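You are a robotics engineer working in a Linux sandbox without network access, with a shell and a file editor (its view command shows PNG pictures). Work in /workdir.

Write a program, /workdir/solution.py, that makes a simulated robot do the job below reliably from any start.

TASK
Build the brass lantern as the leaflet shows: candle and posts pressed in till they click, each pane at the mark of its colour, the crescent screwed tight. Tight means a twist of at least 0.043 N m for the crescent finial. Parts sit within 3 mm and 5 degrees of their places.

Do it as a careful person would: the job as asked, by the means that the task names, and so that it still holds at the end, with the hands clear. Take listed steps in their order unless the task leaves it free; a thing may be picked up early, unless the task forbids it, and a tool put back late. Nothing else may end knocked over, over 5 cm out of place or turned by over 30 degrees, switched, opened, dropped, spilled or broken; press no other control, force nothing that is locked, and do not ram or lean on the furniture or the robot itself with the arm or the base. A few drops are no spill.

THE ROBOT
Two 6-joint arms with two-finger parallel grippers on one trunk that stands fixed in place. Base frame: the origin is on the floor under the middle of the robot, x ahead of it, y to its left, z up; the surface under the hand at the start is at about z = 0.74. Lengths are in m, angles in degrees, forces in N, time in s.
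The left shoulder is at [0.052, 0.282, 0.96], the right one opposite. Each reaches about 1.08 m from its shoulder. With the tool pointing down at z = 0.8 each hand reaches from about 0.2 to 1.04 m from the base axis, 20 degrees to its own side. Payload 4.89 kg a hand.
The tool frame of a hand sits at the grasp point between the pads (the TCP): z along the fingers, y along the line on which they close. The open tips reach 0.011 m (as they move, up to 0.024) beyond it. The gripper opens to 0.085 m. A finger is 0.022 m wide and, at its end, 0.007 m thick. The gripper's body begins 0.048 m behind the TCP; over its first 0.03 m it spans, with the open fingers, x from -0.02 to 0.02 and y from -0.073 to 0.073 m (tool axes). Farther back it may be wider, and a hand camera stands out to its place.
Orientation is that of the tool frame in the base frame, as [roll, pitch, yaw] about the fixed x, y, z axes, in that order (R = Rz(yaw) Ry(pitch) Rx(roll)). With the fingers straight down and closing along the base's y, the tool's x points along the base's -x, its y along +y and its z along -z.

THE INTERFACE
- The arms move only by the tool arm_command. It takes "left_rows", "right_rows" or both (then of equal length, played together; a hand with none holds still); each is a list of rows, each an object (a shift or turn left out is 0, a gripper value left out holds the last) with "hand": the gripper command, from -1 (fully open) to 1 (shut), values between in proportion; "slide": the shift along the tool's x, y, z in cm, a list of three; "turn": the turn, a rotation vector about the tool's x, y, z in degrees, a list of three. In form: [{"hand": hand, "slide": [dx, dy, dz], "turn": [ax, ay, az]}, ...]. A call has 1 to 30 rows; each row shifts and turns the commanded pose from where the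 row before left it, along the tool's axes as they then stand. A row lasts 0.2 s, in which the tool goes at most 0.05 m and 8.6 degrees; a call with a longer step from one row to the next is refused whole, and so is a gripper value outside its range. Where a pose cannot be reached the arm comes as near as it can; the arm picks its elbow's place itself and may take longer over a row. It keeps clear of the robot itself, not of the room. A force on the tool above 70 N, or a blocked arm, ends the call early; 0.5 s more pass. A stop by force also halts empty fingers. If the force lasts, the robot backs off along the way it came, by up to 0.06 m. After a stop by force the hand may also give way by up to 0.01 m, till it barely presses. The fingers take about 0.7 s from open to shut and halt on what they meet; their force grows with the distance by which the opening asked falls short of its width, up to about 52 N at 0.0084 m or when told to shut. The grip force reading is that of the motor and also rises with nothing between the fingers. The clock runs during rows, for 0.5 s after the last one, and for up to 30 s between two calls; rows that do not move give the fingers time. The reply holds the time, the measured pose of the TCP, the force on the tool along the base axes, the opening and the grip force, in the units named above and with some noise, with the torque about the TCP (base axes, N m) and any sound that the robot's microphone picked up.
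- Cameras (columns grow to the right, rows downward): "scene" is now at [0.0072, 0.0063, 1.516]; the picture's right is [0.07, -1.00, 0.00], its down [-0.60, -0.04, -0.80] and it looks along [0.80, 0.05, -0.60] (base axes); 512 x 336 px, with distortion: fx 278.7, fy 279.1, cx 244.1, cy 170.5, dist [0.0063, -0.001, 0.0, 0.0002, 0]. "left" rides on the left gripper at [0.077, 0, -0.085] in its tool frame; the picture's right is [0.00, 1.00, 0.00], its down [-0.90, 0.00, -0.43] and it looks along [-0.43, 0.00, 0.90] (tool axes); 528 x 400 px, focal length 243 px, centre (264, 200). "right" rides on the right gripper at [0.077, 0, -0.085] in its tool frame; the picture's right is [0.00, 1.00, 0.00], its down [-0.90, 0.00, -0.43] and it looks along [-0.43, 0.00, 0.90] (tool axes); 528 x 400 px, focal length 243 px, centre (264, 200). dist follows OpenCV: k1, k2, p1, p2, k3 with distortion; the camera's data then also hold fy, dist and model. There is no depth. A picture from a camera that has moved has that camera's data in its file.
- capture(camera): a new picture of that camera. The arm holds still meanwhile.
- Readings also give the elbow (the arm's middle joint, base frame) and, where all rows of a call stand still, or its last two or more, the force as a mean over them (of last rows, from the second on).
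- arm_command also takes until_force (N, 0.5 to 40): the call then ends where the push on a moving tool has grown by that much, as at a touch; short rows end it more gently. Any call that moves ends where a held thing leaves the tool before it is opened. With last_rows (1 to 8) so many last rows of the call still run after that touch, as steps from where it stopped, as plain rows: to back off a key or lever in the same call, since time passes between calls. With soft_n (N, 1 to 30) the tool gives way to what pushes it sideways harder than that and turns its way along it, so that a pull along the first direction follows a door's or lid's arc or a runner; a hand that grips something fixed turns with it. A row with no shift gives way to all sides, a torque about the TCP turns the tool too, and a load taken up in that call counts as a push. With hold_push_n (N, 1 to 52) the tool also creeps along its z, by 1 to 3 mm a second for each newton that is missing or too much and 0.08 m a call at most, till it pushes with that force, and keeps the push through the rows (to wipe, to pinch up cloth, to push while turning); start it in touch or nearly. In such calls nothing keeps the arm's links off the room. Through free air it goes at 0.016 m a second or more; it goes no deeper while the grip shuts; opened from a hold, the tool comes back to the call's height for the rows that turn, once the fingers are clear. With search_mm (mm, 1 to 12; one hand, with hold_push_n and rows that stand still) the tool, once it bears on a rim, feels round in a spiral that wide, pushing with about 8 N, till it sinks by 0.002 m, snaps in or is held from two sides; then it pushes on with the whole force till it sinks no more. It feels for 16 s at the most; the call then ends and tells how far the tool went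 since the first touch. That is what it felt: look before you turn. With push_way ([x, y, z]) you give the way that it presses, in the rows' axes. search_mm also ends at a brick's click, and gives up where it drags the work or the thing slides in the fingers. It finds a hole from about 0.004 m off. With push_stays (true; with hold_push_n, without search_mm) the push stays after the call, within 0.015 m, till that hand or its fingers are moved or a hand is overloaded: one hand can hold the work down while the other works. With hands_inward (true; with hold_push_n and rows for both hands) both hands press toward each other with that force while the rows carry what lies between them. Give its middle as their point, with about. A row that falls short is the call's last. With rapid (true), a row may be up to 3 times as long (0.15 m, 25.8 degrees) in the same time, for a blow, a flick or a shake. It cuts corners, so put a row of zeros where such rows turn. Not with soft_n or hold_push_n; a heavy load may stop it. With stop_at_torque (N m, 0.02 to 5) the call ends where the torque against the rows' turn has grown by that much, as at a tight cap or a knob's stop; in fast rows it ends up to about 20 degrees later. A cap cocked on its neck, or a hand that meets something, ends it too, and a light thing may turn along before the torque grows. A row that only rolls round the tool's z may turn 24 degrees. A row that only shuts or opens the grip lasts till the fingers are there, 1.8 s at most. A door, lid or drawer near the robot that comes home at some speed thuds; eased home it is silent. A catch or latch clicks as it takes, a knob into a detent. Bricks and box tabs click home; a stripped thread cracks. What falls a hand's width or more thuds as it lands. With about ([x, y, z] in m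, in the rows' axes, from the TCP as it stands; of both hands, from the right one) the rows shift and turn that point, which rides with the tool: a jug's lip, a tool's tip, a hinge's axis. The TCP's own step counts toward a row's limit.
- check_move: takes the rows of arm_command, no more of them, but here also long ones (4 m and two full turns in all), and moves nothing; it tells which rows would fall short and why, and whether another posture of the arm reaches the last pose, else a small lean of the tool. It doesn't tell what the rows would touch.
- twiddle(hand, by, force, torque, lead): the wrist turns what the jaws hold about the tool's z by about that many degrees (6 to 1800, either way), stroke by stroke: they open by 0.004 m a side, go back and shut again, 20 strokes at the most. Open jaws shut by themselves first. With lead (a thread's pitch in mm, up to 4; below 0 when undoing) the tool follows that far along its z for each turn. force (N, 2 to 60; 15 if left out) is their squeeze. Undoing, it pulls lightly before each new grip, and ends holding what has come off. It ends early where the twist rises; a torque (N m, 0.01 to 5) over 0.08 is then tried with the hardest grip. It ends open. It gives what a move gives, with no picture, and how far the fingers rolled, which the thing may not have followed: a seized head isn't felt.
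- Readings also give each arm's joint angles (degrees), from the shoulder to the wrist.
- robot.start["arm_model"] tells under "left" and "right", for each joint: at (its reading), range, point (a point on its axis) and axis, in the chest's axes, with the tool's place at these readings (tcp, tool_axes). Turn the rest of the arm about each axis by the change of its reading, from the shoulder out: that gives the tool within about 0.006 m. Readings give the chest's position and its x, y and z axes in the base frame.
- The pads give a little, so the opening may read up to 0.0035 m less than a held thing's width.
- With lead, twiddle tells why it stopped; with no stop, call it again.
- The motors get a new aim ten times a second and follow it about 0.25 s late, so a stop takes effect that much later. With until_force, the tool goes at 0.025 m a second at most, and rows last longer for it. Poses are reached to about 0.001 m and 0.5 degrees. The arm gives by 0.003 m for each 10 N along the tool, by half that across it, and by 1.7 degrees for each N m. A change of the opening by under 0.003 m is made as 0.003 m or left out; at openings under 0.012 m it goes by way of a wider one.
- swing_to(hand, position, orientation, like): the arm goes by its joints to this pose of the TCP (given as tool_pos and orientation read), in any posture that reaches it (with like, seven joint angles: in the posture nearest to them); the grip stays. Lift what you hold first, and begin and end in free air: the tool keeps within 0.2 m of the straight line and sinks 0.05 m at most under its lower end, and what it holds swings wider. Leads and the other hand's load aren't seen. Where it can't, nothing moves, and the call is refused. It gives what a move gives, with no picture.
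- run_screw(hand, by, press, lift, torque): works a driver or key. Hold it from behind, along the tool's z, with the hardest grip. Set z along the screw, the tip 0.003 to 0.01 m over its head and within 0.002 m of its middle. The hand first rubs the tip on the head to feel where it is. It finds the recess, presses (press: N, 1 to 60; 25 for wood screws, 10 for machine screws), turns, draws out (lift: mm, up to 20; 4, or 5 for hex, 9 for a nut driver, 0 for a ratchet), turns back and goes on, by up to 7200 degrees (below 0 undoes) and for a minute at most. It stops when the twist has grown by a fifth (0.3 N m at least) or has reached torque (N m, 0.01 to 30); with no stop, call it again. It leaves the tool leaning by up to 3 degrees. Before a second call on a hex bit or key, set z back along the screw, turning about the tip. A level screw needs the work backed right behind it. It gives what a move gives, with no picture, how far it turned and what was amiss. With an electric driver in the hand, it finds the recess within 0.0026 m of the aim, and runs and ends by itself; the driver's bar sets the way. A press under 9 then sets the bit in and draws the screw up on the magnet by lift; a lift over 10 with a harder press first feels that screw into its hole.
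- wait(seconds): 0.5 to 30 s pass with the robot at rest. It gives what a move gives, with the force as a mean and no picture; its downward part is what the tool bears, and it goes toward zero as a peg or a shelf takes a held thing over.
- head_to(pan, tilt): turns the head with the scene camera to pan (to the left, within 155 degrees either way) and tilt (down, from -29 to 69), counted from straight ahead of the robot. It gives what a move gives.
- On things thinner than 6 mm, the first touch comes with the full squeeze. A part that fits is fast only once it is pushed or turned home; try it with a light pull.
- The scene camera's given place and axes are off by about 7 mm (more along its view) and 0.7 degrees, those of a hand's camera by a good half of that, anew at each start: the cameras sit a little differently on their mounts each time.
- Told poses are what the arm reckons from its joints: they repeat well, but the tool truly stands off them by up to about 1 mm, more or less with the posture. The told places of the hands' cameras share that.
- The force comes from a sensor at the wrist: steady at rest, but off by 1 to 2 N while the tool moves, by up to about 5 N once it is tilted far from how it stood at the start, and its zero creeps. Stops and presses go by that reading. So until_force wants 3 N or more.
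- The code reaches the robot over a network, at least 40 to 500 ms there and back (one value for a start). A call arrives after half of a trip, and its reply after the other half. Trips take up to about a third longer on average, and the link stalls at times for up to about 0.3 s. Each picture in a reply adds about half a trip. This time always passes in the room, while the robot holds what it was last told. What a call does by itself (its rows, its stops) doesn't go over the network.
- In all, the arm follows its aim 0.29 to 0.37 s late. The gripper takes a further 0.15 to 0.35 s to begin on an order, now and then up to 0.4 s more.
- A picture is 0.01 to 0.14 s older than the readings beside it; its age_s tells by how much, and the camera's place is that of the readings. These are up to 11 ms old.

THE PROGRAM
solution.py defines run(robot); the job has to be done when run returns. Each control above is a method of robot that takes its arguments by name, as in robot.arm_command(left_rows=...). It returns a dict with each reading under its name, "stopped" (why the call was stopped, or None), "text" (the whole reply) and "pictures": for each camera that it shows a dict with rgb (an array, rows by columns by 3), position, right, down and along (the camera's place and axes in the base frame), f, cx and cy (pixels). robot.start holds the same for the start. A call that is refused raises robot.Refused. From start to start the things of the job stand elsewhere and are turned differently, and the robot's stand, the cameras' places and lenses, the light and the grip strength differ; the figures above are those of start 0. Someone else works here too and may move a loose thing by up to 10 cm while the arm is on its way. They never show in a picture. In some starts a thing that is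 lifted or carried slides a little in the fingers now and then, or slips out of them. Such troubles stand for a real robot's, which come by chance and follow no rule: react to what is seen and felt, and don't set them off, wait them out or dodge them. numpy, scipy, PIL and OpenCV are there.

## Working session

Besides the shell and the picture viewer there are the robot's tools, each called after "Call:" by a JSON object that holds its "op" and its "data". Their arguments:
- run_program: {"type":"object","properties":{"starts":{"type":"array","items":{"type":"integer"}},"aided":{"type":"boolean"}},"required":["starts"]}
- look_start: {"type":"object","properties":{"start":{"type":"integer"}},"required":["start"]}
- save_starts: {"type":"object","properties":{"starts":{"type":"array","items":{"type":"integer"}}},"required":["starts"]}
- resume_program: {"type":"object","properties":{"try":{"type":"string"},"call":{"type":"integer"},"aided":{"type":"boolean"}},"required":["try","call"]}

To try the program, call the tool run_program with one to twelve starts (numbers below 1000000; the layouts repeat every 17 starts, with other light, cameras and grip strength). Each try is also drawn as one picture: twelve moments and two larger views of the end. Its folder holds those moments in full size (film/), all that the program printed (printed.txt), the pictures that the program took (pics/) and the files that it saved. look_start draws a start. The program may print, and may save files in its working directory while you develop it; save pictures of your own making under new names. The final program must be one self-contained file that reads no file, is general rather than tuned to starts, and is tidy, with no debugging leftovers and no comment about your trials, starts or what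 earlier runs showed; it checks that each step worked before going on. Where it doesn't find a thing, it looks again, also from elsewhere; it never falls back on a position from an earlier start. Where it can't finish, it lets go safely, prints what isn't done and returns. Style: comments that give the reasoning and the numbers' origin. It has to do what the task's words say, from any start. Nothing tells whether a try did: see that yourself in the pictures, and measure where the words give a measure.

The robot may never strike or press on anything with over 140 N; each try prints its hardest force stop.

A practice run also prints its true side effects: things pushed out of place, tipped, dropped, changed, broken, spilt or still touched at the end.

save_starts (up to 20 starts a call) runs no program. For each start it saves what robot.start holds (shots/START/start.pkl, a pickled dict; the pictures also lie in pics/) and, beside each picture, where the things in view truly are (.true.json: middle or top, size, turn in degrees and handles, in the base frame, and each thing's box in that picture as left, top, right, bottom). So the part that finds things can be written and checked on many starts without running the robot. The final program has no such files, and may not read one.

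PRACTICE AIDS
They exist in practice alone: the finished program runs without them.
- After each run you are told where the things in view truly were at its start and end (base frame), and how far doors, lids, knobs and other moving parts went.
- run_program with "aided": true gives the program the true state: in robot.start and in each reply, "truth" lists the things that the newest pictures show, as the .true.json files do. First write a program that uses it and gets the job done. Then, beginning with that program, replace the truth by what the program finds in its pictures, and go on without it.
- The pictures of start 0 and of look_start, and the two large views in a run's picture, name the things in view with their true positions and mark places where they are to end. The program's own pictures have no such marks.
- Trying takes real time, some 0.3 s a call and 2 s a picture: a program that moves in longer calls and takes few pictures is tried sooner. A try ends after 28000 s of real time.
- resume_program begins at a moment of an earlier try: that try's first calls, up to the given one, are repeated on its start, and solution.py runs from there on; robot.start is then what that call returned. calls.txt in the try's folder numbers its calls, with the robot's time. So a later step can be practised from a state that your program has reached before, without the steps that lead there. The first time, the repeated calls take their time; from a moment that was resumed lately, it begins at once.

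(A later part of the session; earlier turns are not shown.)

Call:
{"op": "run_program", "data": {"starts": [245,246,247,248,249,250,251,252,253,254,255,256], "aided": false}}

```text
start 245: the program ran to its end; ended at 1466 s after 718 calls; force stops 0; side effects: none; picture: runs/054_start245/film.png
truly, at the start (base frame, m): lantern base middle [0.913, -0.179, 0.754], turned -145.0 degrees; red pane middle [0.847, -0.369, 0.798], turned -90.0 degrees; green pane middle [0.912, -0.498, 0.798], turned -90.0 degrees; blue pane middle [0.848, -0.434, 0.798], turned -90.0 degrees; red pane middle [0.912, -0.433, 0.798], turned -90.0 degrees; green pane middle [0.848, -0.499, 0.798], turned -90.0 degrees; blue pane middle [0.911, -0.368, 0.798], turned -90.0 degrees; lantern crown middle [1.005, 0.018, 0.747], turned -90.0 degrees; lantern dome middle [0.734, -0.165, 0.781], turned -165.0 degrees; battery candle middle [0.897, 0.077, 0.758], turned -75.0 degrees; lantern post middle [0.73, 0.108, 0.806], turned -94.0 degrees; lantern post middle [0.727, 0.053, 0.806], turned -94.0 degrees; lantern post middle [0.724, -0.002, 0.806], turned -94.0 degrees; lantern post middle [0.786, 0.104, 0.806], turned -94.0 degrees; lantern post middle [0.783, 0.049, 0.806], turned -94.0 degrees; lantern post middle [0.779, -0.006, 0.806], turned -94.0 degrees
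truly, at the end (base frame, m): lantern base middle [0.702, -0.13, 0.754], turned -146.0 degrees; blue pane middle [0.652, -0.135, 0.802], turned -85.0 degrees; red pane middle [0.681, -0.176, 0.802], turned -26.0 degrees; green pane middle [0.673, -0.089, 0.802], turned -146.0 degrees; lantern crown middle [0.702, -0.13, 0.855], turned -87.0 degrees; lantern dome middle [0.702, -0.13, 0.896], turned -149.0 degrees; lantern post middle [0.654, -0.163, 0.811], turned -116.0 degrees; lantern post middle [0.697, -0.072, 0.811], turned -86.0 degrees; lantern post middle [0.649, -0.105, 0.811], turned -88.0 degrees; crescent finial middle [0.702, -0.13, 0.952], turned -86.0 degrees; grooved block middle [0.88, -0.433, 0.753], turned -90.0 degrees; drilled block middle [0.755, 0.051, 0.752], turned -94.0 degrees
Done: base.
Done: candle.
Done: posts.
Done: panes.
Done: crown.
Done: dome.
Trying again: the finial can't be put in as it is held.
Done: finial.

start 246: the program ran to its end; ended at 1556 s after 706 calls; force stops 0; side effects: none; picture: runs/054_start246/film.png
truly, at the start (base frame, m): lantern base middle [0.882, -0.037, 0.754], turned 102.0 degrees; red pane middle [0.782, -0.187, 0.798], turned -98.0 degrees; green pane middle [0.828, -0.324, 0.798], turned -98.0 degrees; blue pane middle [0.773, -0.251, 0.798], turned -98.0 degrees; red pane middle [0.837, -0.26, 0.798], turned -98.0 degrees; green pane middle [0.765, -0.316, 0.798], turned -98.0 degrees; blue pane middle [0.845, -0.195, 0.798], turned -98.0 degrees; lantern crown middle [1.019, 0.245, 0.747], turned -62.0 degrees; lantern dome middle [0.983, -0.313, 0.781], turned 118.0 degrees; battery candle middle [0.77, 0.147, 0.758], turned -74.0 degrees; lantern post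 middle [0.744, 0.339, 0.806], turned -57.0 degrees; lantern post middle [0.774, 0.293, 0.806], turned -57.0 degrees; lantern post middle [0.804, 0.247, 0.806], turned -57.0 degrees; lantern post middle [0.791, 0.369, 0.806], turned -57.0 degrees; lantern post middle [0.821, 0.323, 0.806], turned -57.0 degrees; lantern post middle [0.851, 0.278, 0.806], turned -57.0 degrees
truly, at the end (base frame, m): lantern base middle [0.786, -0.003, 0.754], turned 101.0 degrees; red pane middle [0.753, 0.035, 0.802], turned -139.0 degrees; green pane middle [0.737, -0.012, 0.802], turned -79.0 degrees; blue pane middle [0.77, -0.05, 0.802], turned 161.0 degrees; lantern crown middle [0.786, -0.003, 0.855], turned -80.0 degrees; lantern dome middle [0.786, -0.003, 0.896], turned 158.0 degrees; battery candle middle [0.786, -0.003, 0.784], turned 20.0 degrees; lantern post middle [0.797, -0.06, 0.811], turned -49.0 degrees; lantern post middle [0.743, -0.041, 0.811], turned -49.0 degrees; lantern post middle [0.731, 0.016, 0.811], turned -80.0 degrees; lantern post middle [0.775, 0.054, 0.811], turned -78.0 degrees; crescent finial middle [0.786, -0.003, 0.952], turned -51.0 degrees; drilled block middle [0.797, 0.308, 0.752], turned -57.0 degrees; grooved block middle [0.805, -0.255, 0.753], turned -98.0 degrees
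Done: base.
Trying again: the candle isn't where it was.
Done: candle.
Done: posts.
Trying again: the pane didn't go in.
Done: panes.
Done: crown.
Done: dome.
Done: finial.

start 247: the program ran to its end; ended at 2018 s after 890 calls; force stops 0; side effects: none; picture: runs/054_start247/film.png
truly, at the start (base frame, m): lantern base middle [0.855, -0.048, 0.754], turned -83.0 degrees; red pane middle [0.86, -0.206, 0.798], turned -115.0 degrees; green pane middle [0.864, -0.351, 0.798], turned -115.0 degrees; blue pane middle [0.833, -0.265, 0.798], turned -115.0 degrees; red pane middle [0.891, -0.292, 0.798], turned -115.0 degrees; green pane middle [0.806, -0.325, 0.798], turned -115.0 degrees; blue pane middle [0.918, -0.233, 0.798], turned -115.0 degrees; lantern crown middle [1.026, 0.109, 0.747], turned -93.0 degrees; lantern dome middle [1.019, -0.072, 0.781], turned -23.0 degrees; battery candle middle [0.754, 0.094, 0.758], turned 50.0 degrees; lantern post middle [0.853, 0.342, 0.806], turned -85.0 degrees; lantern post middle [0.858, 0.287, 0.806], turned -85.0 degrees; lantern post middle [0.863, 0.233, 0.806], turned -85.0 degrees; lantern post middle [0.909, 0.347, 0.806], turned -85.0 degrees; lantern post middle [0.914, 0.292, 0.806], turned -85.0 degrees; lantern post middle [0.919, 0.238, 0.806], turned -85.0 degrees
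truly, at the end (base frame, m): lantern base middle [0.723, -0.088, 0.754], turned -84.0 degrees; red pane middle [0.693, -0.047, 0.802], turned -144.0 degrees; blue pane middle [0.743, -0.042, 0.802], turned 156.0 degrees; green pane middle [0.673, -0.094, 0.802], turned -84.0 degrees; blue pane middle [0.7, -0.135, 0.802], turned -24.0 degrees; lantern crown middle [0.722, -0.088, 0.855], turned -85.0 degrees; lantern dome middle [0.722, -0.088, 0.896], turned -27.0 degrees; battery candle middle [0.723, -0.088, 0.784], turned -176.0 degrees; lantern post middle [0.676, -0.122, 0.811], turned -174.0 degrees; lantern post middle [0.729, -0.146, 0.811], turned -173.0 degrees; lantern post middle [0.67, -0.064, 0.811], turned -69.0 degrees; lantern post middle [0.717, -0.03, 0.811], turned -110.0 degrees; lantern post middle [0.77, -0.054, 0.811], turned -144.0 degrees; crescent finial middle [0.722, -0.088, 0.952], turned -27.0 degrees; grooved block middle [0.862, -0.279, 0.753], turned -115.0 degrees; drilled block middle [0.886, 0.29, 0.752], turned -85.0 degrees
Done: base.
Done: candle.
Trying again: the post slipped out of the left hand.
Trying again: the post slipped out of the left hand.
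Trying again: the post had to be moved to where it can be gripped well.
Trying again: the post slipped out of the right hand.
Done: posts.
Done: panes.
Done: crown.
Trying again: the dome isn't where it was.
Trying again: the dome had to be moved to where it can be gripped well.
Done: dome.
Trying again: the finial slipped out of the left hand.
Done: finial.

start 248: the program ran to its end; ended at 1483 s after 739 calls; force stops 0; side effects: none; picture: runs/054_start248/film.png
truly, at the start (base frame, m): lantern base middle [0.844, -0.032, 0.754], turned 177.0 degrees; red pane middle [0.862, -0.18, 0.798], turned -89.0 degrees; green pane middle [0.929, -0.309, 0.798], turned -89.0 degrees; blue pane middle [0.863, -0.245, 0.798], turned -89.0 degrees; red pane middle [0.927, -0.244, 0.798], turned -89.0 degrees; green pane middle [0.865, -0.31, 0.798], turned -89.0 degrees; blue pane middle [0.926, -0.179, 0.798], turned -89.0 degrees; lantern crown middle [1.009, 0.162, 0.747], turned -78.0 degrees; lantern dome middle [1.027, -0.048, 0.781], turned -63.0 degrees; battery candle middle [0.873, 0.121, 0.758], turned 109.0 degrees; lantern post middle [0.814, 0.361, 0.806], turned -90.0 degrees; lantern post middle [0.815, 0.306, 0.806], turned -90.0 degrees; lantern post middle [0.815, 0.251, 0.806], turned -90.0 degrees; lantern post middle [0.87, 0.362, 0.806], turned -90.0 degrees; lantern post middle [0.871, 0.307, 0.806], turned -90.0 degrees; lantern post middle [0.871, 0.252, 0.806], turned -90.0 degrees
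truly, at the end (base frame, m): lantern base middle [0.742, 0.018, 0.754], turned 173.0 degrees; red pane middle [0.696, -0.003, 0.802], turned -66.0 degrees; green pane middle [0.736, -0.034, 0.802], turned -7.0 degrees; blue pane middle [0.702, 0.048, 0.802], turned -127.0 degrees; lantern crown middle [0.742, 0.018, 0.855], turned -68.0 degrees; lantern dome middle [0.742, 0.018, 0.896], turned -70.0 degrees; battery candle middle [0.742, 0.018, 0.784], turned 112.0 degrees; lantern post middle [0.707, -0.029, 0.811], turned -157.0 degrees; lantern post middle [0.765, -0.035, 0.811], turned -146.0 degrees; lantern post middle [0.685, 0.025, 0.811], turned -99.0 degrees; lantern post middle [0.719, 0.071, 0.811], turned -96.0 degrees; crescent finial middle [0.742, 0.018, 0.952], turned -70.0 degrees; drilled block middle [0.843, 0.306, 0.752], turned -90.0 degrees; grooved block middle [0.895, -0.245, 0.753], turned -89.0 degrees
Done: base.
Done: candle.
Trying again: the post slipped out of the left hand.
Done: posts.
Done: panes.
Done: crown.
Done: dome.
Done: finial.

start 249: the program ran to its end; ended at 1457 s after 662 calls; force stops 0; side effects: none; picture: runs/054_start249/film.png
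truly, at the start (base frame, m): lantern base middle [0.769, 0.04, 0.754], turned -56.0 degrees; red pane middle [0.825, -0.126, 0.798], turned -87.0 degrees; green pane middle [0.896, -0.252, 0.798], turned -87.0 degrees; blue pane middle [0.829, -0.191, 0.798], turned -87.0 degrees; red pane middle [0.893, -0.187, 0.798], turned -87.0 degrees; green pane middle [0.832, -0.256, 0.798], turned -87.0 degrees; blue pane middle [0.889, -0.123, 0.798], turned -87.0 degrees; lantern crown middle [0.997, 0.251, 0.747], turned -89.0 degrees; lantern dome middle [1.012, -0.125, 0.781], turned 151.0 degrees; battery candle middle [0.865, 0.242, 0.758], turned 94.0 degrees; lantern post middle [0.837, 0.451, 0.806], turned -99.0 degrees; lantern post middle [0.828, 0.396, 0.806], turned -99.0 degrees; lantern post middle [0.819, 0.342, 0.806], turned -99.0 degrees; lantern post middle [0.892, 0.442, 0.806], turned -99.0 degrees; lantern post middle [0.883, 0.387, 0.806], turned -99.0 degrees; lantern post middle [0.875, 0.333, 0.806], turned -99.0 degrees
truly, at the end (base frame, m): lantern base middle [0.724, 0.081, 0.754], turned -57.0 degrees; red pane middle [0.679, 0.104, 0.802], turned -117.0 degrees; green pane middle [0.682, 0.053, 0.802], turned -57.0 degrees; blue pane middle [0.728, 0.031, 0.802], turned 3.0 degrees; lantern crown middle [0.725, 0.08, 0.855], turned -57.0 degrees; lantern dome middle [0.725, 0.08, 0.896], turned -179.0 degrees; battery candle middle [0.724, 0.081, 0.784], turned 122.0 degrees; lantern post middle [0.666, 0.078, 0.811], turned -147.0 degrees; lantern post middle [0.756, 0.032, 0.811], turned -114.0 degrees; lantern post middle [0.698, 0.029, 0.811], turned -117.0 degrees; lantern post middle [0.692, 0.129, 0.811], turned -119.0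 degrees; crescent finial middle [0.725, 0.08, 0.952], turned -60.0 degrees; drilled block middle [0.856, 0.392, 0.752], turned -99.0 degrees; grooved block middle [0.861, -0.189, 0.753], turned -87.0 degrees
Done: base.
Done: candle.
Done: posts.
Done: panes.
Done: crown.
Done: dome.
Done: finial.

start 250: the program ran to its end; ended at 1861 s after 743 calls; force stops 0; side effects: none; picture: runs/054_start250/film.png
truly, at the start (base frame, m): lantern base middle [0.885, -0.02, 0.754], turned -90.0 degrees; red pane middle [0.846, -0.174, 0.798], turned -109.0 degrees; green pane middle [0.865, -0.318, 0.798], turned -109.0 degrees; blue pane middle [0.825, -0.236, 0.798], turned -109.0 degrees; red pane middle [0.886, -0.256, 0.798], turned -109.0 degrees; green pane middle [0.804, -0.297, 0.798], turned -109.0 degrees; blue pane middle [0.907, -0.195, 0.798], turned -109.0 degrees; lantern crown middle [1.013, 0.113, 0.747], turned -93.0 degrees; lantern dome middle [1.027, -0.194, 0.781], turned 3.0 degrees; battery candle middle [0.756, 0.118, 0.758], turned -16.0 degrees; lantern post middle [0.907, 0.364, 0.806], turned -100.0 degrees; lantern post middle [0.898, 0.31, 0.806], turned -100.0 degrees; lantern post middle [0.888, 0.256, 0.806], turned -100.0 degrees; lantern post middle [0.962, 0.354, 0.806], turned -100.0 degrees; lantern post middle [0.953, 0.3, 0.806], turned -100.0 degrees; lantern post middle [0.943, 0.246, 0.806], turned -100.0 degrees
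truly, at the end (base frame, m): lantern base middle [0.722, -0.045, 0.754], turned -90.0 degrees; red pane middle [0.697, -0.001, 0.802], turned -150.0 degrees; blue pane middle [0.748, -0.002, 0.802], turned -30.0 degrees; red pane middle [0.747, -0.088, 0.802], turned -150.0 degrees; green pane middle [0.672, -0.045, 0.802], turned -90.0 degrees; blue pane middle [0.697, -0.088, 0.802], turned 150.0 degrees; lantern crown middle [0.722, -0.045, 0.855], turned -91.0 degrees; lantern dome middle [0.722, -0.045, 0.896], turned -93.0 degrees; battery candle middle [0.722, -0.045, 0.784], turned 89.0 degrees; lantern post middle [0.772, -0.074, 0.811], turned -98.0 degrees; lantern post middle [0.671, -0.074, 0.811], turned -89.0 degrees; lantern post middle [0.721, -0.103, 0.811], turned -91.0 degrees; lantern post middle [0.722, 0.013, 0.811], turned -119.0 degrees; lantern post middle [0.772, -0.016, 0.811], turned -121.0 degrees; lantern post middle [0.672, -0.016, 0.811], turned -119.0 degrees; crescent finial middle [0.722, -0.045, 0.952], turned -155.0 degrees
Done: base.
Done: candle.
Done: posts.
Done: panes.
Done: crown.
Done: dome.
Trying again: the finial slipped out of the left hand.
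Trying again: the finial didn't find the stud.
Trying again: the finial can't be made out in the hand.
Done: finial.

start 251: the program ran to its end; ended at 1456 s after 704 calls; force stops 0; side effects: none; picture: runs/054_start251/film.png
truly, at the start (base frame, m): lantern base middle [0.857, 0.011, 0.754], turned -86.0 degrees; red pane middle [0.794, -0.228, 0.798], turned -77.0 degrees; green pane middle [0.885, -0.34, 0.798], turned -77.0 degrees; blue pane middle [0.808, -0.291, 0.798], turned -77.0 degrees; red pane middle [0.871, -0.277, 0.798], turned -77.0 degrees; green pane middle [0.823, -0.355, 0.798], turned -77.0 degrees; blue pane middle [0.857, -0.214, 0.798], turned -77.0 degrees; lantern crown middle [0.989, 0.194, 0.747], turned -81.0 degrees; lantern dome middle [0.994, -0.138, 0.781], turned 94.0 degrees; battery candle middle [0.692, 0.068, 0.758], turned 28.0 degrees; lantern post middle [0.79, 0.374, 0.806], turned -98.0 degrees; lantern post middle [0.782, 0.32, 0.806], turned -98.0 degrees; lantern post middle [0.774, 0.265, 0.806], turned -98.0 degrees; lantern post middle [0.846, 0.366, 0.806], turned -98.0 degrees; lantern post middle [0.838, 0.312, 0.806], turned -98.0 degrees; lantern post middle [0.83, 0.257, 0.806], turned -98.0 degrees
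truly, at the end (base frame, m): lantern base middle [0.744, 0.018, 0.754], turned -87.0 degrees; red pane middle [0.717, 0.06, 0.802], turned -146.0 degrees; red pane middle [0.771, -0.024, 0.802], turned 33.0 degrees; green pane middle [0.694, 0.015, 0.802], turned -87.0 degrees; blue pane middle [0.72, -0.029, 0.802], turned -27.0 degrees; lantern crown middle [0.744, 0.018, 0.855], turned -88.0 degrees; lantern dome middle [0.744, 0.018, 0.896], turned 90.0 degrees; battery candle middle [0.744, 0.018, 0.784], turned 114.0 degrees; lantern post middle [0.796, -0.008, 0.811], turned -116.0 degrees; lantern post middle [0.696, -0.014, 0.811], turned -117.0 degrees; lantern post middle [0.748, -0.04, 0.811], turned -132.0 degrees; lantern post middle [0.741, 0.076, 0.811], turned -117.0 degrees; lantern post middle [0.692, 0.044, 0.811], turned -116.0 degrees; crescent finial middle [0.744, 0.018, 0.952], turned -60.0 degrees; drilled block middle [0.81, 0.316, 0.752], turned -98.0 degrees; grooved block middle [0.84, -0.284, 0.753], turned -77.0 degrees
Done: base.
Done: candle.
Done: posts.
Done: panes.
Done: crown.
Done: dome.
Done: finial.

start 252: the program ran to its end; ended at 1381 s after 681 calls; force stops 0; side effects: none; picture: runs/054_start252/film.png
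truly, at the start (base frame, m): lantern base middle [0.863, -0.06, 0.754], turned -94.0 degrees; red pane middle [0.719, -0.314, 0.798], turned -73.0 degrees; green pane middle [0.819, -0.419, 0.798], turned -73.0 degrees; blue pane middle [0.739, -0.376, 0.798], turned -73.0 degrees; red pane middle [0.8, -0.357, 0.798], turned -73.0 degrees; green pane middle [0.758, -0.438, 0.798], turned -73.0 degrees; blue pane middle [0.78, -0.295, 0.798], turned -73.0 degrees; lantern crown middle [0.998, 0.132, 0.747], turned -98.0 degrees; lantern dome middle [1.01, -0.309, 0.781], turned 148.0 degrees; battery candle middle [0.736, 0.021, 0.758], turned -174.0 degrees; lantern post middle [0.828, 0.277, 0.806], turned -118.0 degrees; lantern post middle [0.802, 0.229, 0.806], turned -118.0 degrees; lantern post middle [0.776, 0.18, 0.806], turned -118.0 degrees; lantern post middle [0.878, 0.251, 0.806], turned -118.0 degrees; lantern post middle [0.852, 0.202, 0.806], turned -118.0 degrees; lantern post middle [0.826, 0.154, 0.806], turned -118.0 degrees
truly, at the end (base frame, m): lantern base middle [0.744, -0.044, 0.754], turned -95.0 degrees; red pane middle [0.724, 0.0, 0.802], turned -155.0 degrees; red pane middle [0.765, -0.089, 0.802], turned 25.0 degrees; green pane middle [0.694, -0.04, 0.802], turned -95.0 degrees; blue pane middle [0.715, -0.085, 0.802], turned -35.0 degrees; lantern crown middle [0.744, -0.044, 0.855], turned -96.0 degrees; lantern dome middle [0.744, -0.044, 0.896], turned 142.0 degrees; battery candle middle [0.744, -0.044, 0.784], turned 112.0 degrees; lantern post middle [0.697, -0.011, 0.811], turned -156.0 degrees; lantern post middle [0.691, -0.068, 0.811], turned -156.0 degrees; lantern post middle [0.738, -0.102, 0.811], turned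 -126.0 degrees; lantern post middle [0.749, 0.014, 0.811], turned -125.0 degrees; lantern post middle [0.791, -0.078, 0.811], turned -125.0 degrees; crescent finial middle [0.744, -0.044, 0.952], turned -69.0 degrees; grooved block middle [0.769, -0.367, 0.753], turned -73.0 degrees; drilled block middle [0.827, 0.216, 0.752], turned -118.0 degrees
Done: base.
Done: candle.
Done: posts.
Done: panes.
Done: crown.
Done: dome.
Done: finial.

start 253: the program ran to its end; ended at 1534 s after 717 calls; force stops 0; side effects: none; picture: runs/054_start253/film.png
truly, at the start (base frame, m): lantern base middle [0.752, -0.037, 0.754], turned 85.0 degrees; red pane middle [0.706, -0.225, 0.798], turned -58.0 degrees; green pane middle [0.828, -0.302, 0.798], turned -58.0 degrees; blue pane middle [0.74, -0.281, 0.798], turned -58.0 degrees; red pane middle [0.794, -0.247, 0.798], turned -58.0 degrees; green pane middle [0.774, -0.336, 0.798], turned -58.0 degrees; blue pane middle [0.76, -0.192, 0.798], turned -58.0 degrees; lantern crown middle [0.956, 0.071, 0.747], turned 174.0 degrees; lantern dome middle [0.938, -0.264, 0.781], turned -99.0 degrees; battery candle middle [0.716, 0.123, 0.758], turned 101.0 degrees; lantern post middle [0.763, 0.35, 0.806], turned -120.0 degrees; lantern post middle [0.736, 0.302, 0.806], turned -120.0 degrees; lantern post middle [0.709, 0.254, 0.806], turned -120.0 degrees; lantern post middle [0.812, 0.322, 0.806], turned -120.0 degrees; lantern post middle [0.785, 0.274, 0.806], turned -120.0 degrees; lantern post middle [0.757, 0.226, 0.806], turned -120.0 degrees
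truly, at the end (base frame, m): lantern base middle [0.766, -0.002, 0.754], turned 83.0 degrees; red pane middle [0.746, 0.044, 0.802], turned -157.0 degrees; red pane middle [0.785, -0.048, 0.802], turned 23.0 degrees; green pane middle [0.716, 0.003, 0.802], turned -97.0 degrees; blue pane middle [0.736, -0.042, 0.802], turned -37.0 degrees; lantern crown middle [0.766, -0.002, 0.855], turned 142.0 degrees; lantern dome middle [0.766, -0.002, 0.896], turned -100.0 degrees; lantern post middle [0.812, -0.037, 0.811], turned 172.0 degrees; lantern post middle [0.759, -0.06, 0.811], turned 174.0 degrees; lantern post middle [0.773, 0.056, 0.811], turned -126.0 degrees; lantern post middle [0.719, 0.033, 0.811], turned -128.0 degrees; lantern post middle [0.713, -0.025, 0.811], turned -157.0 degrees; crescent finial middle [0.766, -0.002, 0.952], turned -69.0 degrees; drilled block middle [0.76, 0.288, 0.752], turned -120.0 degrees; grooved block middle [0.767, -0.264, 0.753], turned -58.0 degrees
Done: base.
Done: candle.
Trying again: the post slipped out of the left hand.
Done: posts.
Done: panes.
Done: crown.
Done: dome.
Done: finial.

start 254: the program ran to its end; ended at 1515 s after 738 calls; force stops 0; side effects: none; picture: runs/054_start254/film.png
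truly, at the start (base frame, m): lantern base middle [0.767, 0.018, 0.754], turned 7.0 degrees; red pane middle [0.884, -0.129, 0.798], turned -89.0 degrees; green pane middle [0.95, -0.258, 0.798], turned -89.0 degrees; blue pane middle [0.885, -0.194, 0.798], turned -89.0 degrees; red pane middle [0.949, -0.193, 0.798], turned -89.0 degrees; green pane middle [0.886, -0.259, 0.798], turned -89.0 degrees; blue pane middle [0.948, -0.128, 0.798], turned -89.0 degrees; lantern crown middle [1.007, 0.234, 0.747], turned -89.0 degrees; lantern dome middle [0.973, -0.01, 0.781], turned 157.0 degrees; battery candle middle [0.846, 0.148, 0.758], turned 111.0 degrees; lantern post middle [0.749, 0.437, 0.806], turned -83.0 degrees; lantern post middle [0.756, 0.382, 0.806], turned -83.0 degrees; lantern post middle [0.763, 0.328, 0.806], turned -83.0 degrees; lantern post middle [0.805, 0.444, 0.806], turned -83.0 degrees; lantern post middle [0.812, 0.389, 0.806], turned -83.0 degrees; lantern post middle [0.819, 0.335, 0.806], turned -83.0 degrees
truly, at the end (base frame, m): lantern base middle [0.725, -0.003, 0.754], turned 8.0 degrees; red pane middle [0.684, -0.035, 0.802], turned -52.0 degrees; green pane middle [0.731, -0.053, 0.802], turned 8.0 degrees; blue pane middle [0.678, 0.016, 0.802], turned -112.0 degrees; green pane middle [0.718, 0.049, 0.802], turned -172.0 degrees; lantern crown middle [0.724, -0.003, 0.855], turned -113.0 degrees; lantern dome middle [0.724, -0.003, 0.896], turned 125.0 degrees; battery candle middle [0.725, -0.003, 0.784], turned 98.0 degrees; lantern post middle [0.702, -0.057, 0.811], turned -112.0 degrees; lantern post middle [0.76, -0.049, 0.811], turned -113.0 degrees; lantern post middle [0.667, -0.011, 0.811], turned -114.0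 degrees; lantern post middle [0.689, 0.043, 0.811], turned -81.0 degrees; lantern post middle [0.747, 0.05, 0.811], turned -65.0 degrees; crescent finial middle [0.724, -0.003, 0.952], turned -25.0 degrees; drilled block middle [0.784, 0.386, 0.752], turned -83.0 degrees
Done: base.
Done: candle.
Trying again: the post slipped out of the left hand.
Done: posts.
Trying again: the pane slipped out of the right hand.
Done: panes.
Done: crown.
Done: dome.
Done: finial.

start 255: the program ran to its end; ended at 1622 s after 777 calls; force stops 0; side effects: none; picture: runs/054_start255/film.png
truly, at the start (base frame, m): lantern base middle [0.859, -0.035, 0.754], turned -99.0 degrees; red pane middle [0.835, -0.198, 0.798], turned -95.0 degrees; green pane middle [0.888, -0.333, 0.798], turned -95.0 degrees; blue pane middle [0.83, -0.263, 0.798], turned -95.0 degrees; red pane middle [0.893, -0.268, 0.798], turned -95.0 degrees; green pane middle [0.824, -0.328, 0.798], turned -95.0 degrees; blue pane middle [0.899, -0.204, 0.798], turned -95.0 degrees; lantern crown middle [0.995, 0.154, 0.747], turned 96.0 degrees; lantern dome middle [1.006, -0.22, 0.781], turned 52.0 degrees; battery candle middle [0.801, 0.097, 0.758], turned -140.0 degrees; lantern post middle [0.798, 0.333, 0.806], turned -93.0 degrees; lantern post middle [0.795, 0.278, 0.806], turned -93.0 degrees; lantern post middle [0.793, 0.223, 0.806], turned -93.0 degrees; lantern post middle [0.854, 0.331, 0.806], turned -93.0 degrees; lantern post middle [0.851, 0.276, 0.806], turned -93.0 degrees; lantern post middle [0.849, 0.221, 0.806], turned -93.0 degrees
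truly, at the end (base frame, m): lantern base middle [0.722, -0.046, 0.754], turned -101.0 degrees; red pane middle [0.706, 0.002, 0.802], turned -161.0 degrees; red pane middle [0.738, -0.093, 0.802], turned -161.0 degrees; green pane middle [0.67, -0.035, 0.802], turned -101.0 degrees; blue pane middle [0.689, -0.083, 0.802], turned -41.0 degrees; lantern crown middle [0.722, -0.046, 0.855], turned 78.0 degrees; lantern dome middle [0.722, -0.046, 0.896], turned 76.0 degrees; lantern post middle [0.765, -0.084, 0.811], turned -130.0 degrees; lantern post middle [0.667, -0.064, 0.811], turned -128.0 degrees; lantern post middle [0.711, -0.102, 0.811], turned -133.0 degrees; lantern post middle [0.733, 0.011, 0.811], turned -132.0 degrees; lantern post middle [0.678, -0.007, 0.811], turned -104.0 degrees; crescent finial middle [0.722, -0.046, 0.952], turned -75.0 degrees; drilled block middle [0.823, 0.277, 0.752], turned -93.0 degrees; grooved block middle [0.861, -0.266, 0.753], turned -95.0 degrees
Done: base.
Done: candle.
Done: posts.
Trying again: the pane slipped out of the right hand.
Trying again: the pane didn't go in.
Done: panes.
Done: crown.
Done: dome.
Done: finial.

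start 256: the program ran to its end; ended at 1539 s after 701 calls; force stops 0; side effects: none; picture: runs/054_start256/film.png
truly, at the start (base frame, m): lantern base middle [0.861, 0.011, 0.754], turned -97.0 degrees; red pane middle [0.763, -0.146, 0.798], turned -90.0 degrees; green pane middle [0.827, -0.276, 0.798], turned -90.0 degrees; blue pane middle [0.763, -0.211, 0.798], turned -90.0 degrees; red pane middle [0.827, -0.211, 0.798], turned -90.0 degrees; green pane middle [0.763, -0.276, 0.798], turned -90.0 degrees; blue pane middle [0.827, -0.146, 0.798], turned -90.0 degrees; lantern crown middle [0.993, 0.222, 0.747], turned 84.0 degrees; lantern dome middle [1.027, -0.056, 0.781], turned 164.0 degrees; battery candle middle [0.778, 0.146, 0.758], turned -27.0 degrees; lantern post middle [0.816, 0.349, 0.806], turned -97.0 degrees; lantern post middle [0.809, 0.295, 0.806], turned -97.0 degrees; lantern post middle [0.802, 0.24, 0.806], turned -97.0 degrees; lantern post middle [0.871, 0.342, 0.806], turned -97.0 degrees; lantern post middle [0.864, 0.288, 0.806], turned -97.0 degrees; lantern post middle [0.858, 0.233, 0.806], turned -97.0 degrees
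truly, at the end (base frame, m): lantern base middle [0.722, 0.018, 0.754], turned -97.0 degrees; red pane middle [0.703, 0.064, 0.802], turned -157.0 degrees; red pane middle [0.742, -0.029, 0.802], turned -157.0 degrees; green pane middle [0.672, 0.024, 0.802], turned -97.0 degrees; blue pane middle [0.692, -0.022, 0.802], turned -37.0 degrees; lantern crown middle [0.722, 0.018, 0.855], turned 82.0 degrees; lantern dome middle [0.722, 0.018, 0.896], turned -161.0 degrees; lantern post middle [0.768, -0.018, 0.811], turned -98.0 degrees; lantern post middle [0.668, -0.005, 0.811], turned -99.0 degrees; lantern post middle [0.714, -0.04, 0.811], turned -99.0 degrees; lantern post middle [0.73, 0.075, 0.811], turned -128.0 degrees; lantern post middle [0.776, 0.04, 0.811], turned -127.0 degrees; lantern post middle [0.676, 0.053, 0.811], turned -97.0 degrees; crescent finial middle [0.722, 0.018, 0.952], turned -9.0 degrees; grooved block middle [0.795, -0.211, 0.753], turned -90.0 degrees; drilled block middle [0.837, 0.291, 0.752], turned -97.0 degrees
Done: base.
Done: candle.
Done: posts.
Done: panes.
Done: crown.
Done: dome.
Trying again: the finial didn't find the stud.
Done: finial.
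```

```bash
cd /workdir; cat dev/ends.py; ls runs/054_start245; ls runs/054_start245/film; for s in 245 246 247 248 249 250 251 252 253 254 255 256; do echo == $s; tail -5 runs/054_start$s/printed.txt | cut -c1-200; done
```

```text
# ends.py NNN start:x,y ... : per run, both cameras after the last pane, and the last side view of the finished lantern
import sys,glob,re,json,numpy as np
from PIL import Image,ImageDraw
S=Image.new('RGB',(1560,780))
for k,a in enumerate(sys.argv[2:]):
    s,xy=a.split(':'); x,y,*extra=map(float,xy.split(',')); D=f'/workdir/runs/{sys.argv[1]}_start{s}'
    P=sorted(glob.glob(D+'/pics/*.png'),key=lambda p:int(re.search(r'/(\d+)_[a-z]+.png',p)[1])); e=int(extra[0]) if extra else 0
    def crop(p,z,r):
        c=json.load(open(p[:-3]+'json')); d=np.array([x,y,z])-c['position']; w=d@c['along']; u,v=d@c['right']/w*243+264,d@c['down']/w*243+200; h=r/w*243
        return Image.open(p).convert('RGB').crop((int(u-h),int(v-h),int(u+h),int(v+h))).resize((195,195),Image.LANCZOS)
    ims=[crop(p,.8,.095) for p in P[-25-e:-23-e]]+[crop(p,.86,.14) for p in P[-2:]]
    for j,im in enumerate(ims): S.paste(im,(k%4*390+j%2*195,k//4*260+0) if j<2 else (-999,-999))
    f=Image.open(sorted(glob.glob(D+'/film/*'))[-1]).convert('RGB').crop((190,140,480,260)).resize((157,65)); S.paste(f,(k%4*390,k//4*260+195))
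    ImageDraw.Draw(S).text((k%4*390+170,k//4*260+215),s,fill='yellow')
S.save('/workdir/view/a.png')
calls.txt
film
film.png
pics
printed.txt
solution.py
00_0s.png
01_62s.png
02_100s.png
03_163s.png
04_241s.png
05_334s.png
06_471s.png
07_650s.png
08_873s.png
09_1077s.png
10_1274s.png
11_1466s.png
== 245
Done: panes.
Done: crown.
Done: dome.
Trying again: the finial can't be put in as it is held.
Done: finial.
== 246
Trying again: the pane didn't go in.
Done: panes.
Done: crown.
Done: dome.
Done: finial.
== 247
Trying again: the dome isn't where it was.
Trying again: the dome had to be moved to where it can be gripped well.
Done: dome.
Trying again: the finial slipped out of the left hand.
Done: finial.
== 248
Done: posts.
Done: panes.
Done: crown.
Done: dome.
Done: finial.
== 249
Done: posts.
Done: panes.
Done: crown.
Done: dome.
Done: finial.
== 250
Done: dome.
Trying again: the finial slipped out of the left hand.
Trying again: the finial didn't find the stud.
Trying again: the finial can't be made out in the hand.
Done: finial.
== 251
Done: posts.
Done: panes.
Done: crown.
Done: dome.
Done: finial.
== 252
Done: posts.
Done: panes.
Done: crown.
Done: dome.
Done: finial.
== 253
Done: posts.
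Done: panes.
Done: crown.
Done: dome.
Done: finial.
== 254
Trying again: the pane slipped out of the right hand.
Done: panes.
Done: crown.
Done: dome.
Done: finial.
== 255
Trying again: the pane didn't go in.
Done: panes.
Done: crown.
Done: dome.
Done: finial.
== 256
Done: panes.
Done: crown.
Done: dome.
Trying again: the finial didn't find the stud.
Done: finial.
```

```bash
cd /workdir; python dev/ends.py 054 245:0.702,-0.13 246:0.786,-0.003 247:0.723,-0.088 248:0.742,0.018 249:0.724,0.081 250:0.722,-0.045 251:0.744,0.018 252:0.744,-0.044 253:0.766,-0.002 254:0.725,-0.003 255:0.722,-0.046 256:0.722,0.018
```

```text
(no output)
```

View /workdir/view/a.png

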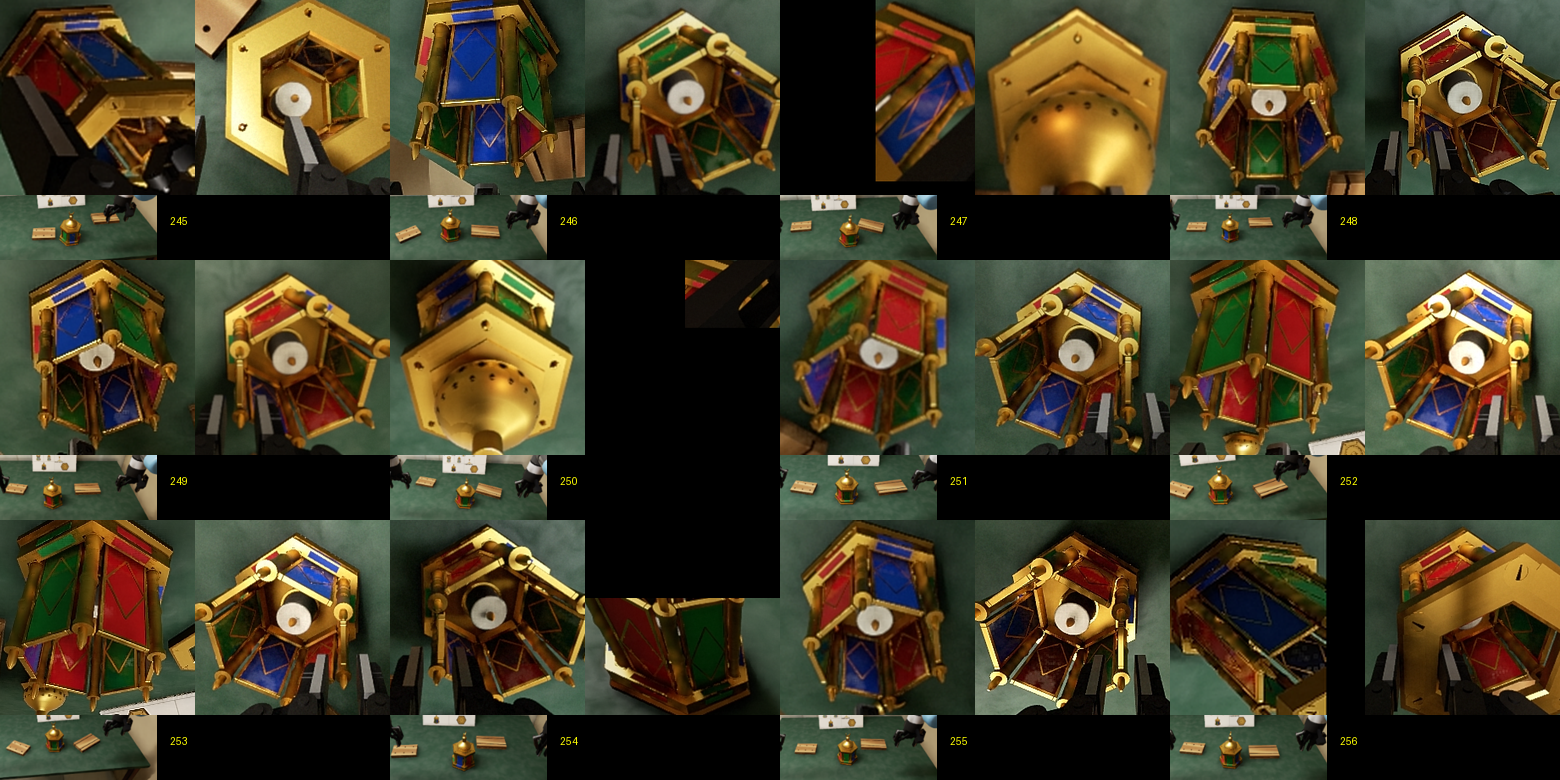

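View /workdir/runs/054_start247/film.png

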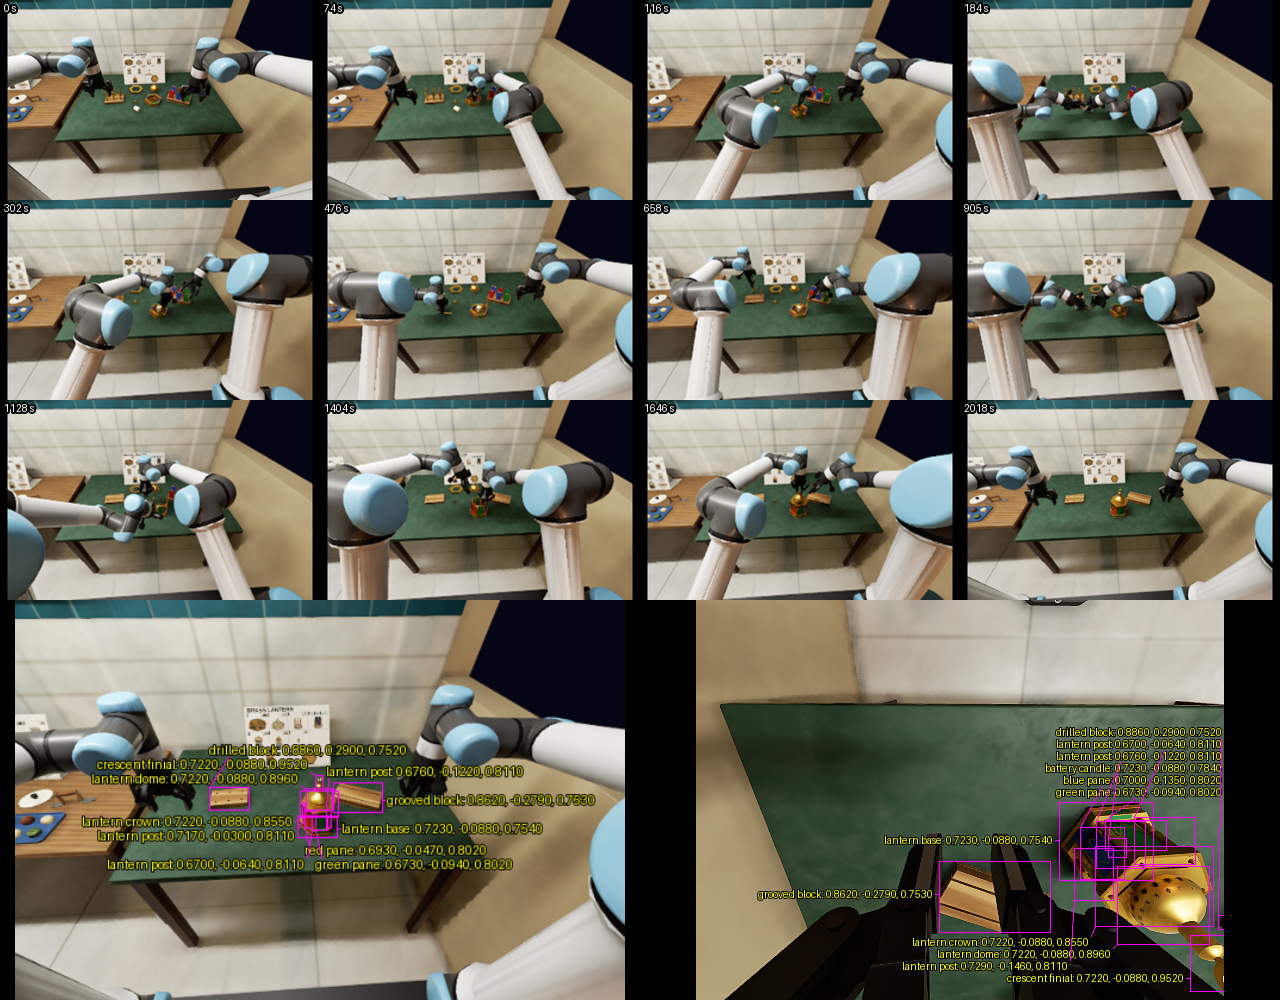

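```bash
cd /workdir; cat dev/rec.py | head -70; ls runs | sed 's/_start.*//' | sort | uniq -c | tail -30
```

```text
# ---- dev only: logging and recording
import pickle,time,traceback,resource
np.set_printoptions(precision=1,suppress=True,linewidth=200)
STOP_AFTER=None
class Rec:
    def __init__(s,robot): s.r=robot; s.start=robot.start; s.Refused=robot.Refused; s.n=0; s.clock=0; s.truth=robot.start.get('truth',[]); s.last=robot.start
    def arm_command(s,**k):
        r=s.r.arm_command(**k); s.n+=1; s.clock=r['clock']; s.last=r
        CALLS.append(dict(n=s.n,k={a:b for a,b in k.items()},r={a:b for a,b in r.items() if a not in('pictures','text','truth')}))
        odd={a:b for a,b in r.items() if not a.startswith(('left_','right_','chest','head','right joints','left joints','stopped')) and a not in('stops so far','text','truth','pictures','clock','taken')}
        if odd and odd!={'heard':'snap'}: print('ODD',odd)
        if r['stopped'] and 'as much as was asked' not in r['stopped']: log('STOP',r['stopped'][:200])
        return r
    def capture(s,**k):
        r=s.r.capture(**k); s.n+=1; s.truth=r.get('truth',[]); return r
R=None; PICS=[]; CALLS=[]
LOG=open('log.txt','w'); _print=print
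def log(*a): _print('[%d %.0fs]'%(R.n,R.clock),*a,file=LOG,flush=True)
def print(*a):
    log(*a)
    if not str(a[0]).startswith('Done') or 'finial' in str(a[0]): _print('[%d]'%R.n,*a)
def state(cell): return [(t.name,t.colour,t.frame,cell.things.index(t.on) if t.on else None,t.doubted) for t in cell.things]
_view=Cell.view
def view(self,arm,reply):
    v=_view(self,arm,reply)
    PICS.append(dict(n=R.n,h=arm.name,tools={a.name:a.tool for a in self.arms},w={a.name:a.opening for a in self.arms},mount=arm.eye.mount,hue=arm.eye.cloth_hue,state=state(self),truth=R.truth,
        load={a.name:self.things.index(a.load) for a in self.arms if a.load}))
    return v
Cell.view=view
def true_off(t):
    c=[x for x in R.truth if t.name in x['name'] and ('rack' in x['name'])==('rack' in t.name)]
    if not c: return None
    x=min(c,key=lambda x:np.linalg.norm(x['centre']-t.middle)); return ((np.array(x['centre'])-t.middle)*1e3,x['tilt'])
def mmdeg(a,b): s=step_between(a,b); return np.r_[s[:3]*1e3,np.degrees(s[3:])]
_fit=fit; LAST=[]
def fit(guesses,*a,**k):
    _fit(guesses,*a,**k); LAST.append([(g.things[0].name,g.points,round(float(g.support),2)) for g in guesses])
def wrap(cls,name,before,after):
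    f=getattr(cls,name)
    def g(self,*a,**k):
        b=before(self,*a,**k); LAST.clear()
        r=f(self,*a,**k); after(self,b,r,*a,**k); return r
    setattr(cls,name,g)
no=lambda *a,**k:None
wrap(Finder,'search',no,lambda s,b,r,t,*a:log('search',t.name,'NOT FOUND' if t.doubted else t.middle*1e3,[l[0][1:] for l in LAST]))
wrap(Finder,'choose',no,lambda s,b,r,t,*a:log('choose',t.name,'NOT FOUND' if t.doubted else '',t.middle*1e3,'axis',t.frame[:3,2].round(2).tolist(),[l[0][1:] for l in LAST],'truth',true_off(t)))
wrap(Finder,'calibrate',no,lambda s,b,r:log('calib',LAST,[mmdeg(MOUNT,a.eye.mount) for a in s.cell.arms],'base',s.base.middle*1e3,true_off(s.base)))
wrap(Finder,'survey',no,lambda s,b,r:log('survey',LAST[-1],[mmdeg(MOUNT,a.eye.mount) for a in s.cell.arms],s.marks))
wrap(Hands,'pick',lambda s,a,t,g,**k:t.frame,lambda s,b,r,a,t,g,**k:log('pick',t.name,a.name,'tilt %.0f'%(180-lean_of(a.tool)),'w %.1f'%(a.opening*1e3),LAST,'F',a.force))
wrap(Hands,'measure',lambda s,a,*k,**kk:(a.in_hand,s.finder.base.frame),lambda s,b,r,a,ref,rough,*k:log(' measure',r,'rough' if rough else 'fine',mmdeg(b[0],a.in_hand),'base',mmdeg(b[1],s.finder.base.frame)[[0,1,5]],' '.join('%d/%.2f'%l[0][1:] for l in LAST),LAST[-1][1:],'truth',true_off(a.load)))
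TR=[]
_follow=Cell.follow
def follow(self,arm,tools,settle=False,**o):
    r=_follow(self,arm,tools,settle,**o)
    if settle: TR.append((arm.tool,arm.force))
    return r
Cell.follow=follow
def pre(s,a,seated,c): TR.clear(); return a.force,((a.tool@a.in_hand)[:2,3]-(seated@a.in_hand)[:2,3])*1e3 if a.load else 0
wrap(Job,'press',pre,lambda s,b,r,a,seated,c:log(' press',r,'start',b[1],' '.join('(%.1f %.1f %.1f|%.0f %.0f %.0f)'%(*(T[:3,3]-seated[:3,3])*1e3,*(F-b[0])) for T,F in TR)))
wrap(Job,'start_thread',lambda s,a,p:R.n,lambda s,b,r,a,p:log(' thread',' '.join('%s(%.1f %.1f %.1f|%.1f)'%('S' if 'search_mm' in c['k'] else 'H' if 'hold_push_n' in c['k'] else '',*(np.array(c['r'][a.name+'_tool_pos'])-p[:3,3])*1e3,c['r'][a.name+'_ft_force'][2]) for c in CALLS if c['n']>b and len(c['k'])>1)))
wrap(Job,'check',no,lambda s,b,r,t:log(' check',t.name,LAST[:3],'truth',true_off(t)))
wrap(Hands,'close_on',no,lambda s,b,r,a,t,g:log(' close',t.name,r,[(round(c['r'][a.name+'_width']*1e3,1),c['r'][a.name+'_ft_force']) for c in CALLS[-3:]]) if not r or a.other.load else 0)
wrap(Job,'is_tight',no,lambda s,b,r,a,z:log(' tight',r,a.torque[2],z,a.tool[2,3]))
wrap(Job,'move',no,lambda s,b,r,t,sp:log('moved',t.name,t.middle*1e3))
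wrap(Job,'push_home',no,lambda s,b,r,t:print('pushed home',t.name))
_done=Job.done
def done(self,step):
    _done(self,step); log('cpu %.0f mem %.0f'%(time.process_time(),resource.getrusage(0).ru_maxrss/1024))
    pickle.dump(dict(n=R.n,state=state(self.cell),marks=self.finder.marks,mounts=[a.eye.mount for a in self.cell.arms],hues=[a.eye.cloth_hue for a in self.cell.arms]),open('state_%s.pkl'%step,'wb'))
    if step==STOP_AFTER: raise SystemExit
     12 025
      2 026
     12 027
     12 028
     12 029
     12 030
      1 031
      1 032
      1 033
      8 034
      1 035
      1 036
     12 037
      1 038
     12 039
      1 040
      8 041
      1 042
      8 043
      1 044
      1 045
      8 046
      1 047
      1 048
      1 049
      8 050
     12 051
      6 052
      6 053
     12 054
```

```bash
cd /workdir; ls runs/050_* -d | head -3; ls runs/$(ls runs | grep 050_ | head -1); cat dev/truthw.py | head -40; cat shots/0/*.true.json 2>/dev/null | head -30; ls shots | head -3; ls shots/0 shots/0/pics
```

```text
runs/050_start178
runs/050_start179
runs/050_start180
calls.pkl
calls.txt
film
film.png
log.txt
pics
printed.txt
solution.py
state_base.pkl
state_candle.pkl
state_crown.pkl
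state_dome.pkl
state_finial.pkl
state_panes.pkl
state_posts.pkl
views.pkl
from sol import *
def truth_things(tr):
    out=[]; posts=[]; panes=[]
    for t in tr:
        n=t['name']; x,y,z=t['centre']; F=on_table(x,y,t['yaw'])
        if 'base' in n: out.append(Thing('base',base_shape(),F))
        elif 'pane' in n: out.append(Thing(n,pane_shape(STUFFS.index(n.split()[0])),F@shift(z=.008))); panes.append((x,y,t['yaw']))
        elif 'post' in n: out.append(Thing('post',POST,F@shift(z=.010))); posts.append((x,y,t['yaw']))
        elif 'crown' in n: out.append(Thing('crown',CROWN,F))
        elif 'dome' in n: out.append(Thing('dome',DOME,F))
        elif 'candle' in n: out.append(Thing('candle',CANDLE,F@resting(CANDLE,turn('y',90))))
    if len(posts)==6: out.append(Thing('post rack',POST_RACK,on_table(*np.mean(posts,0))))
    if len(panes)==6: out.append(Thing('pane rack',PANE_RACK,on_table(*np.mean(panes,0))))
    return out
0
1
10
shots/0:
pics
start.pkl

shots/0/pics:
000_left.json
000_left.png
000_left.true.json
000_right.json
000_right.png
000_right.true.json
000_scene.json
000_scene.png
000_scene.true.json
```

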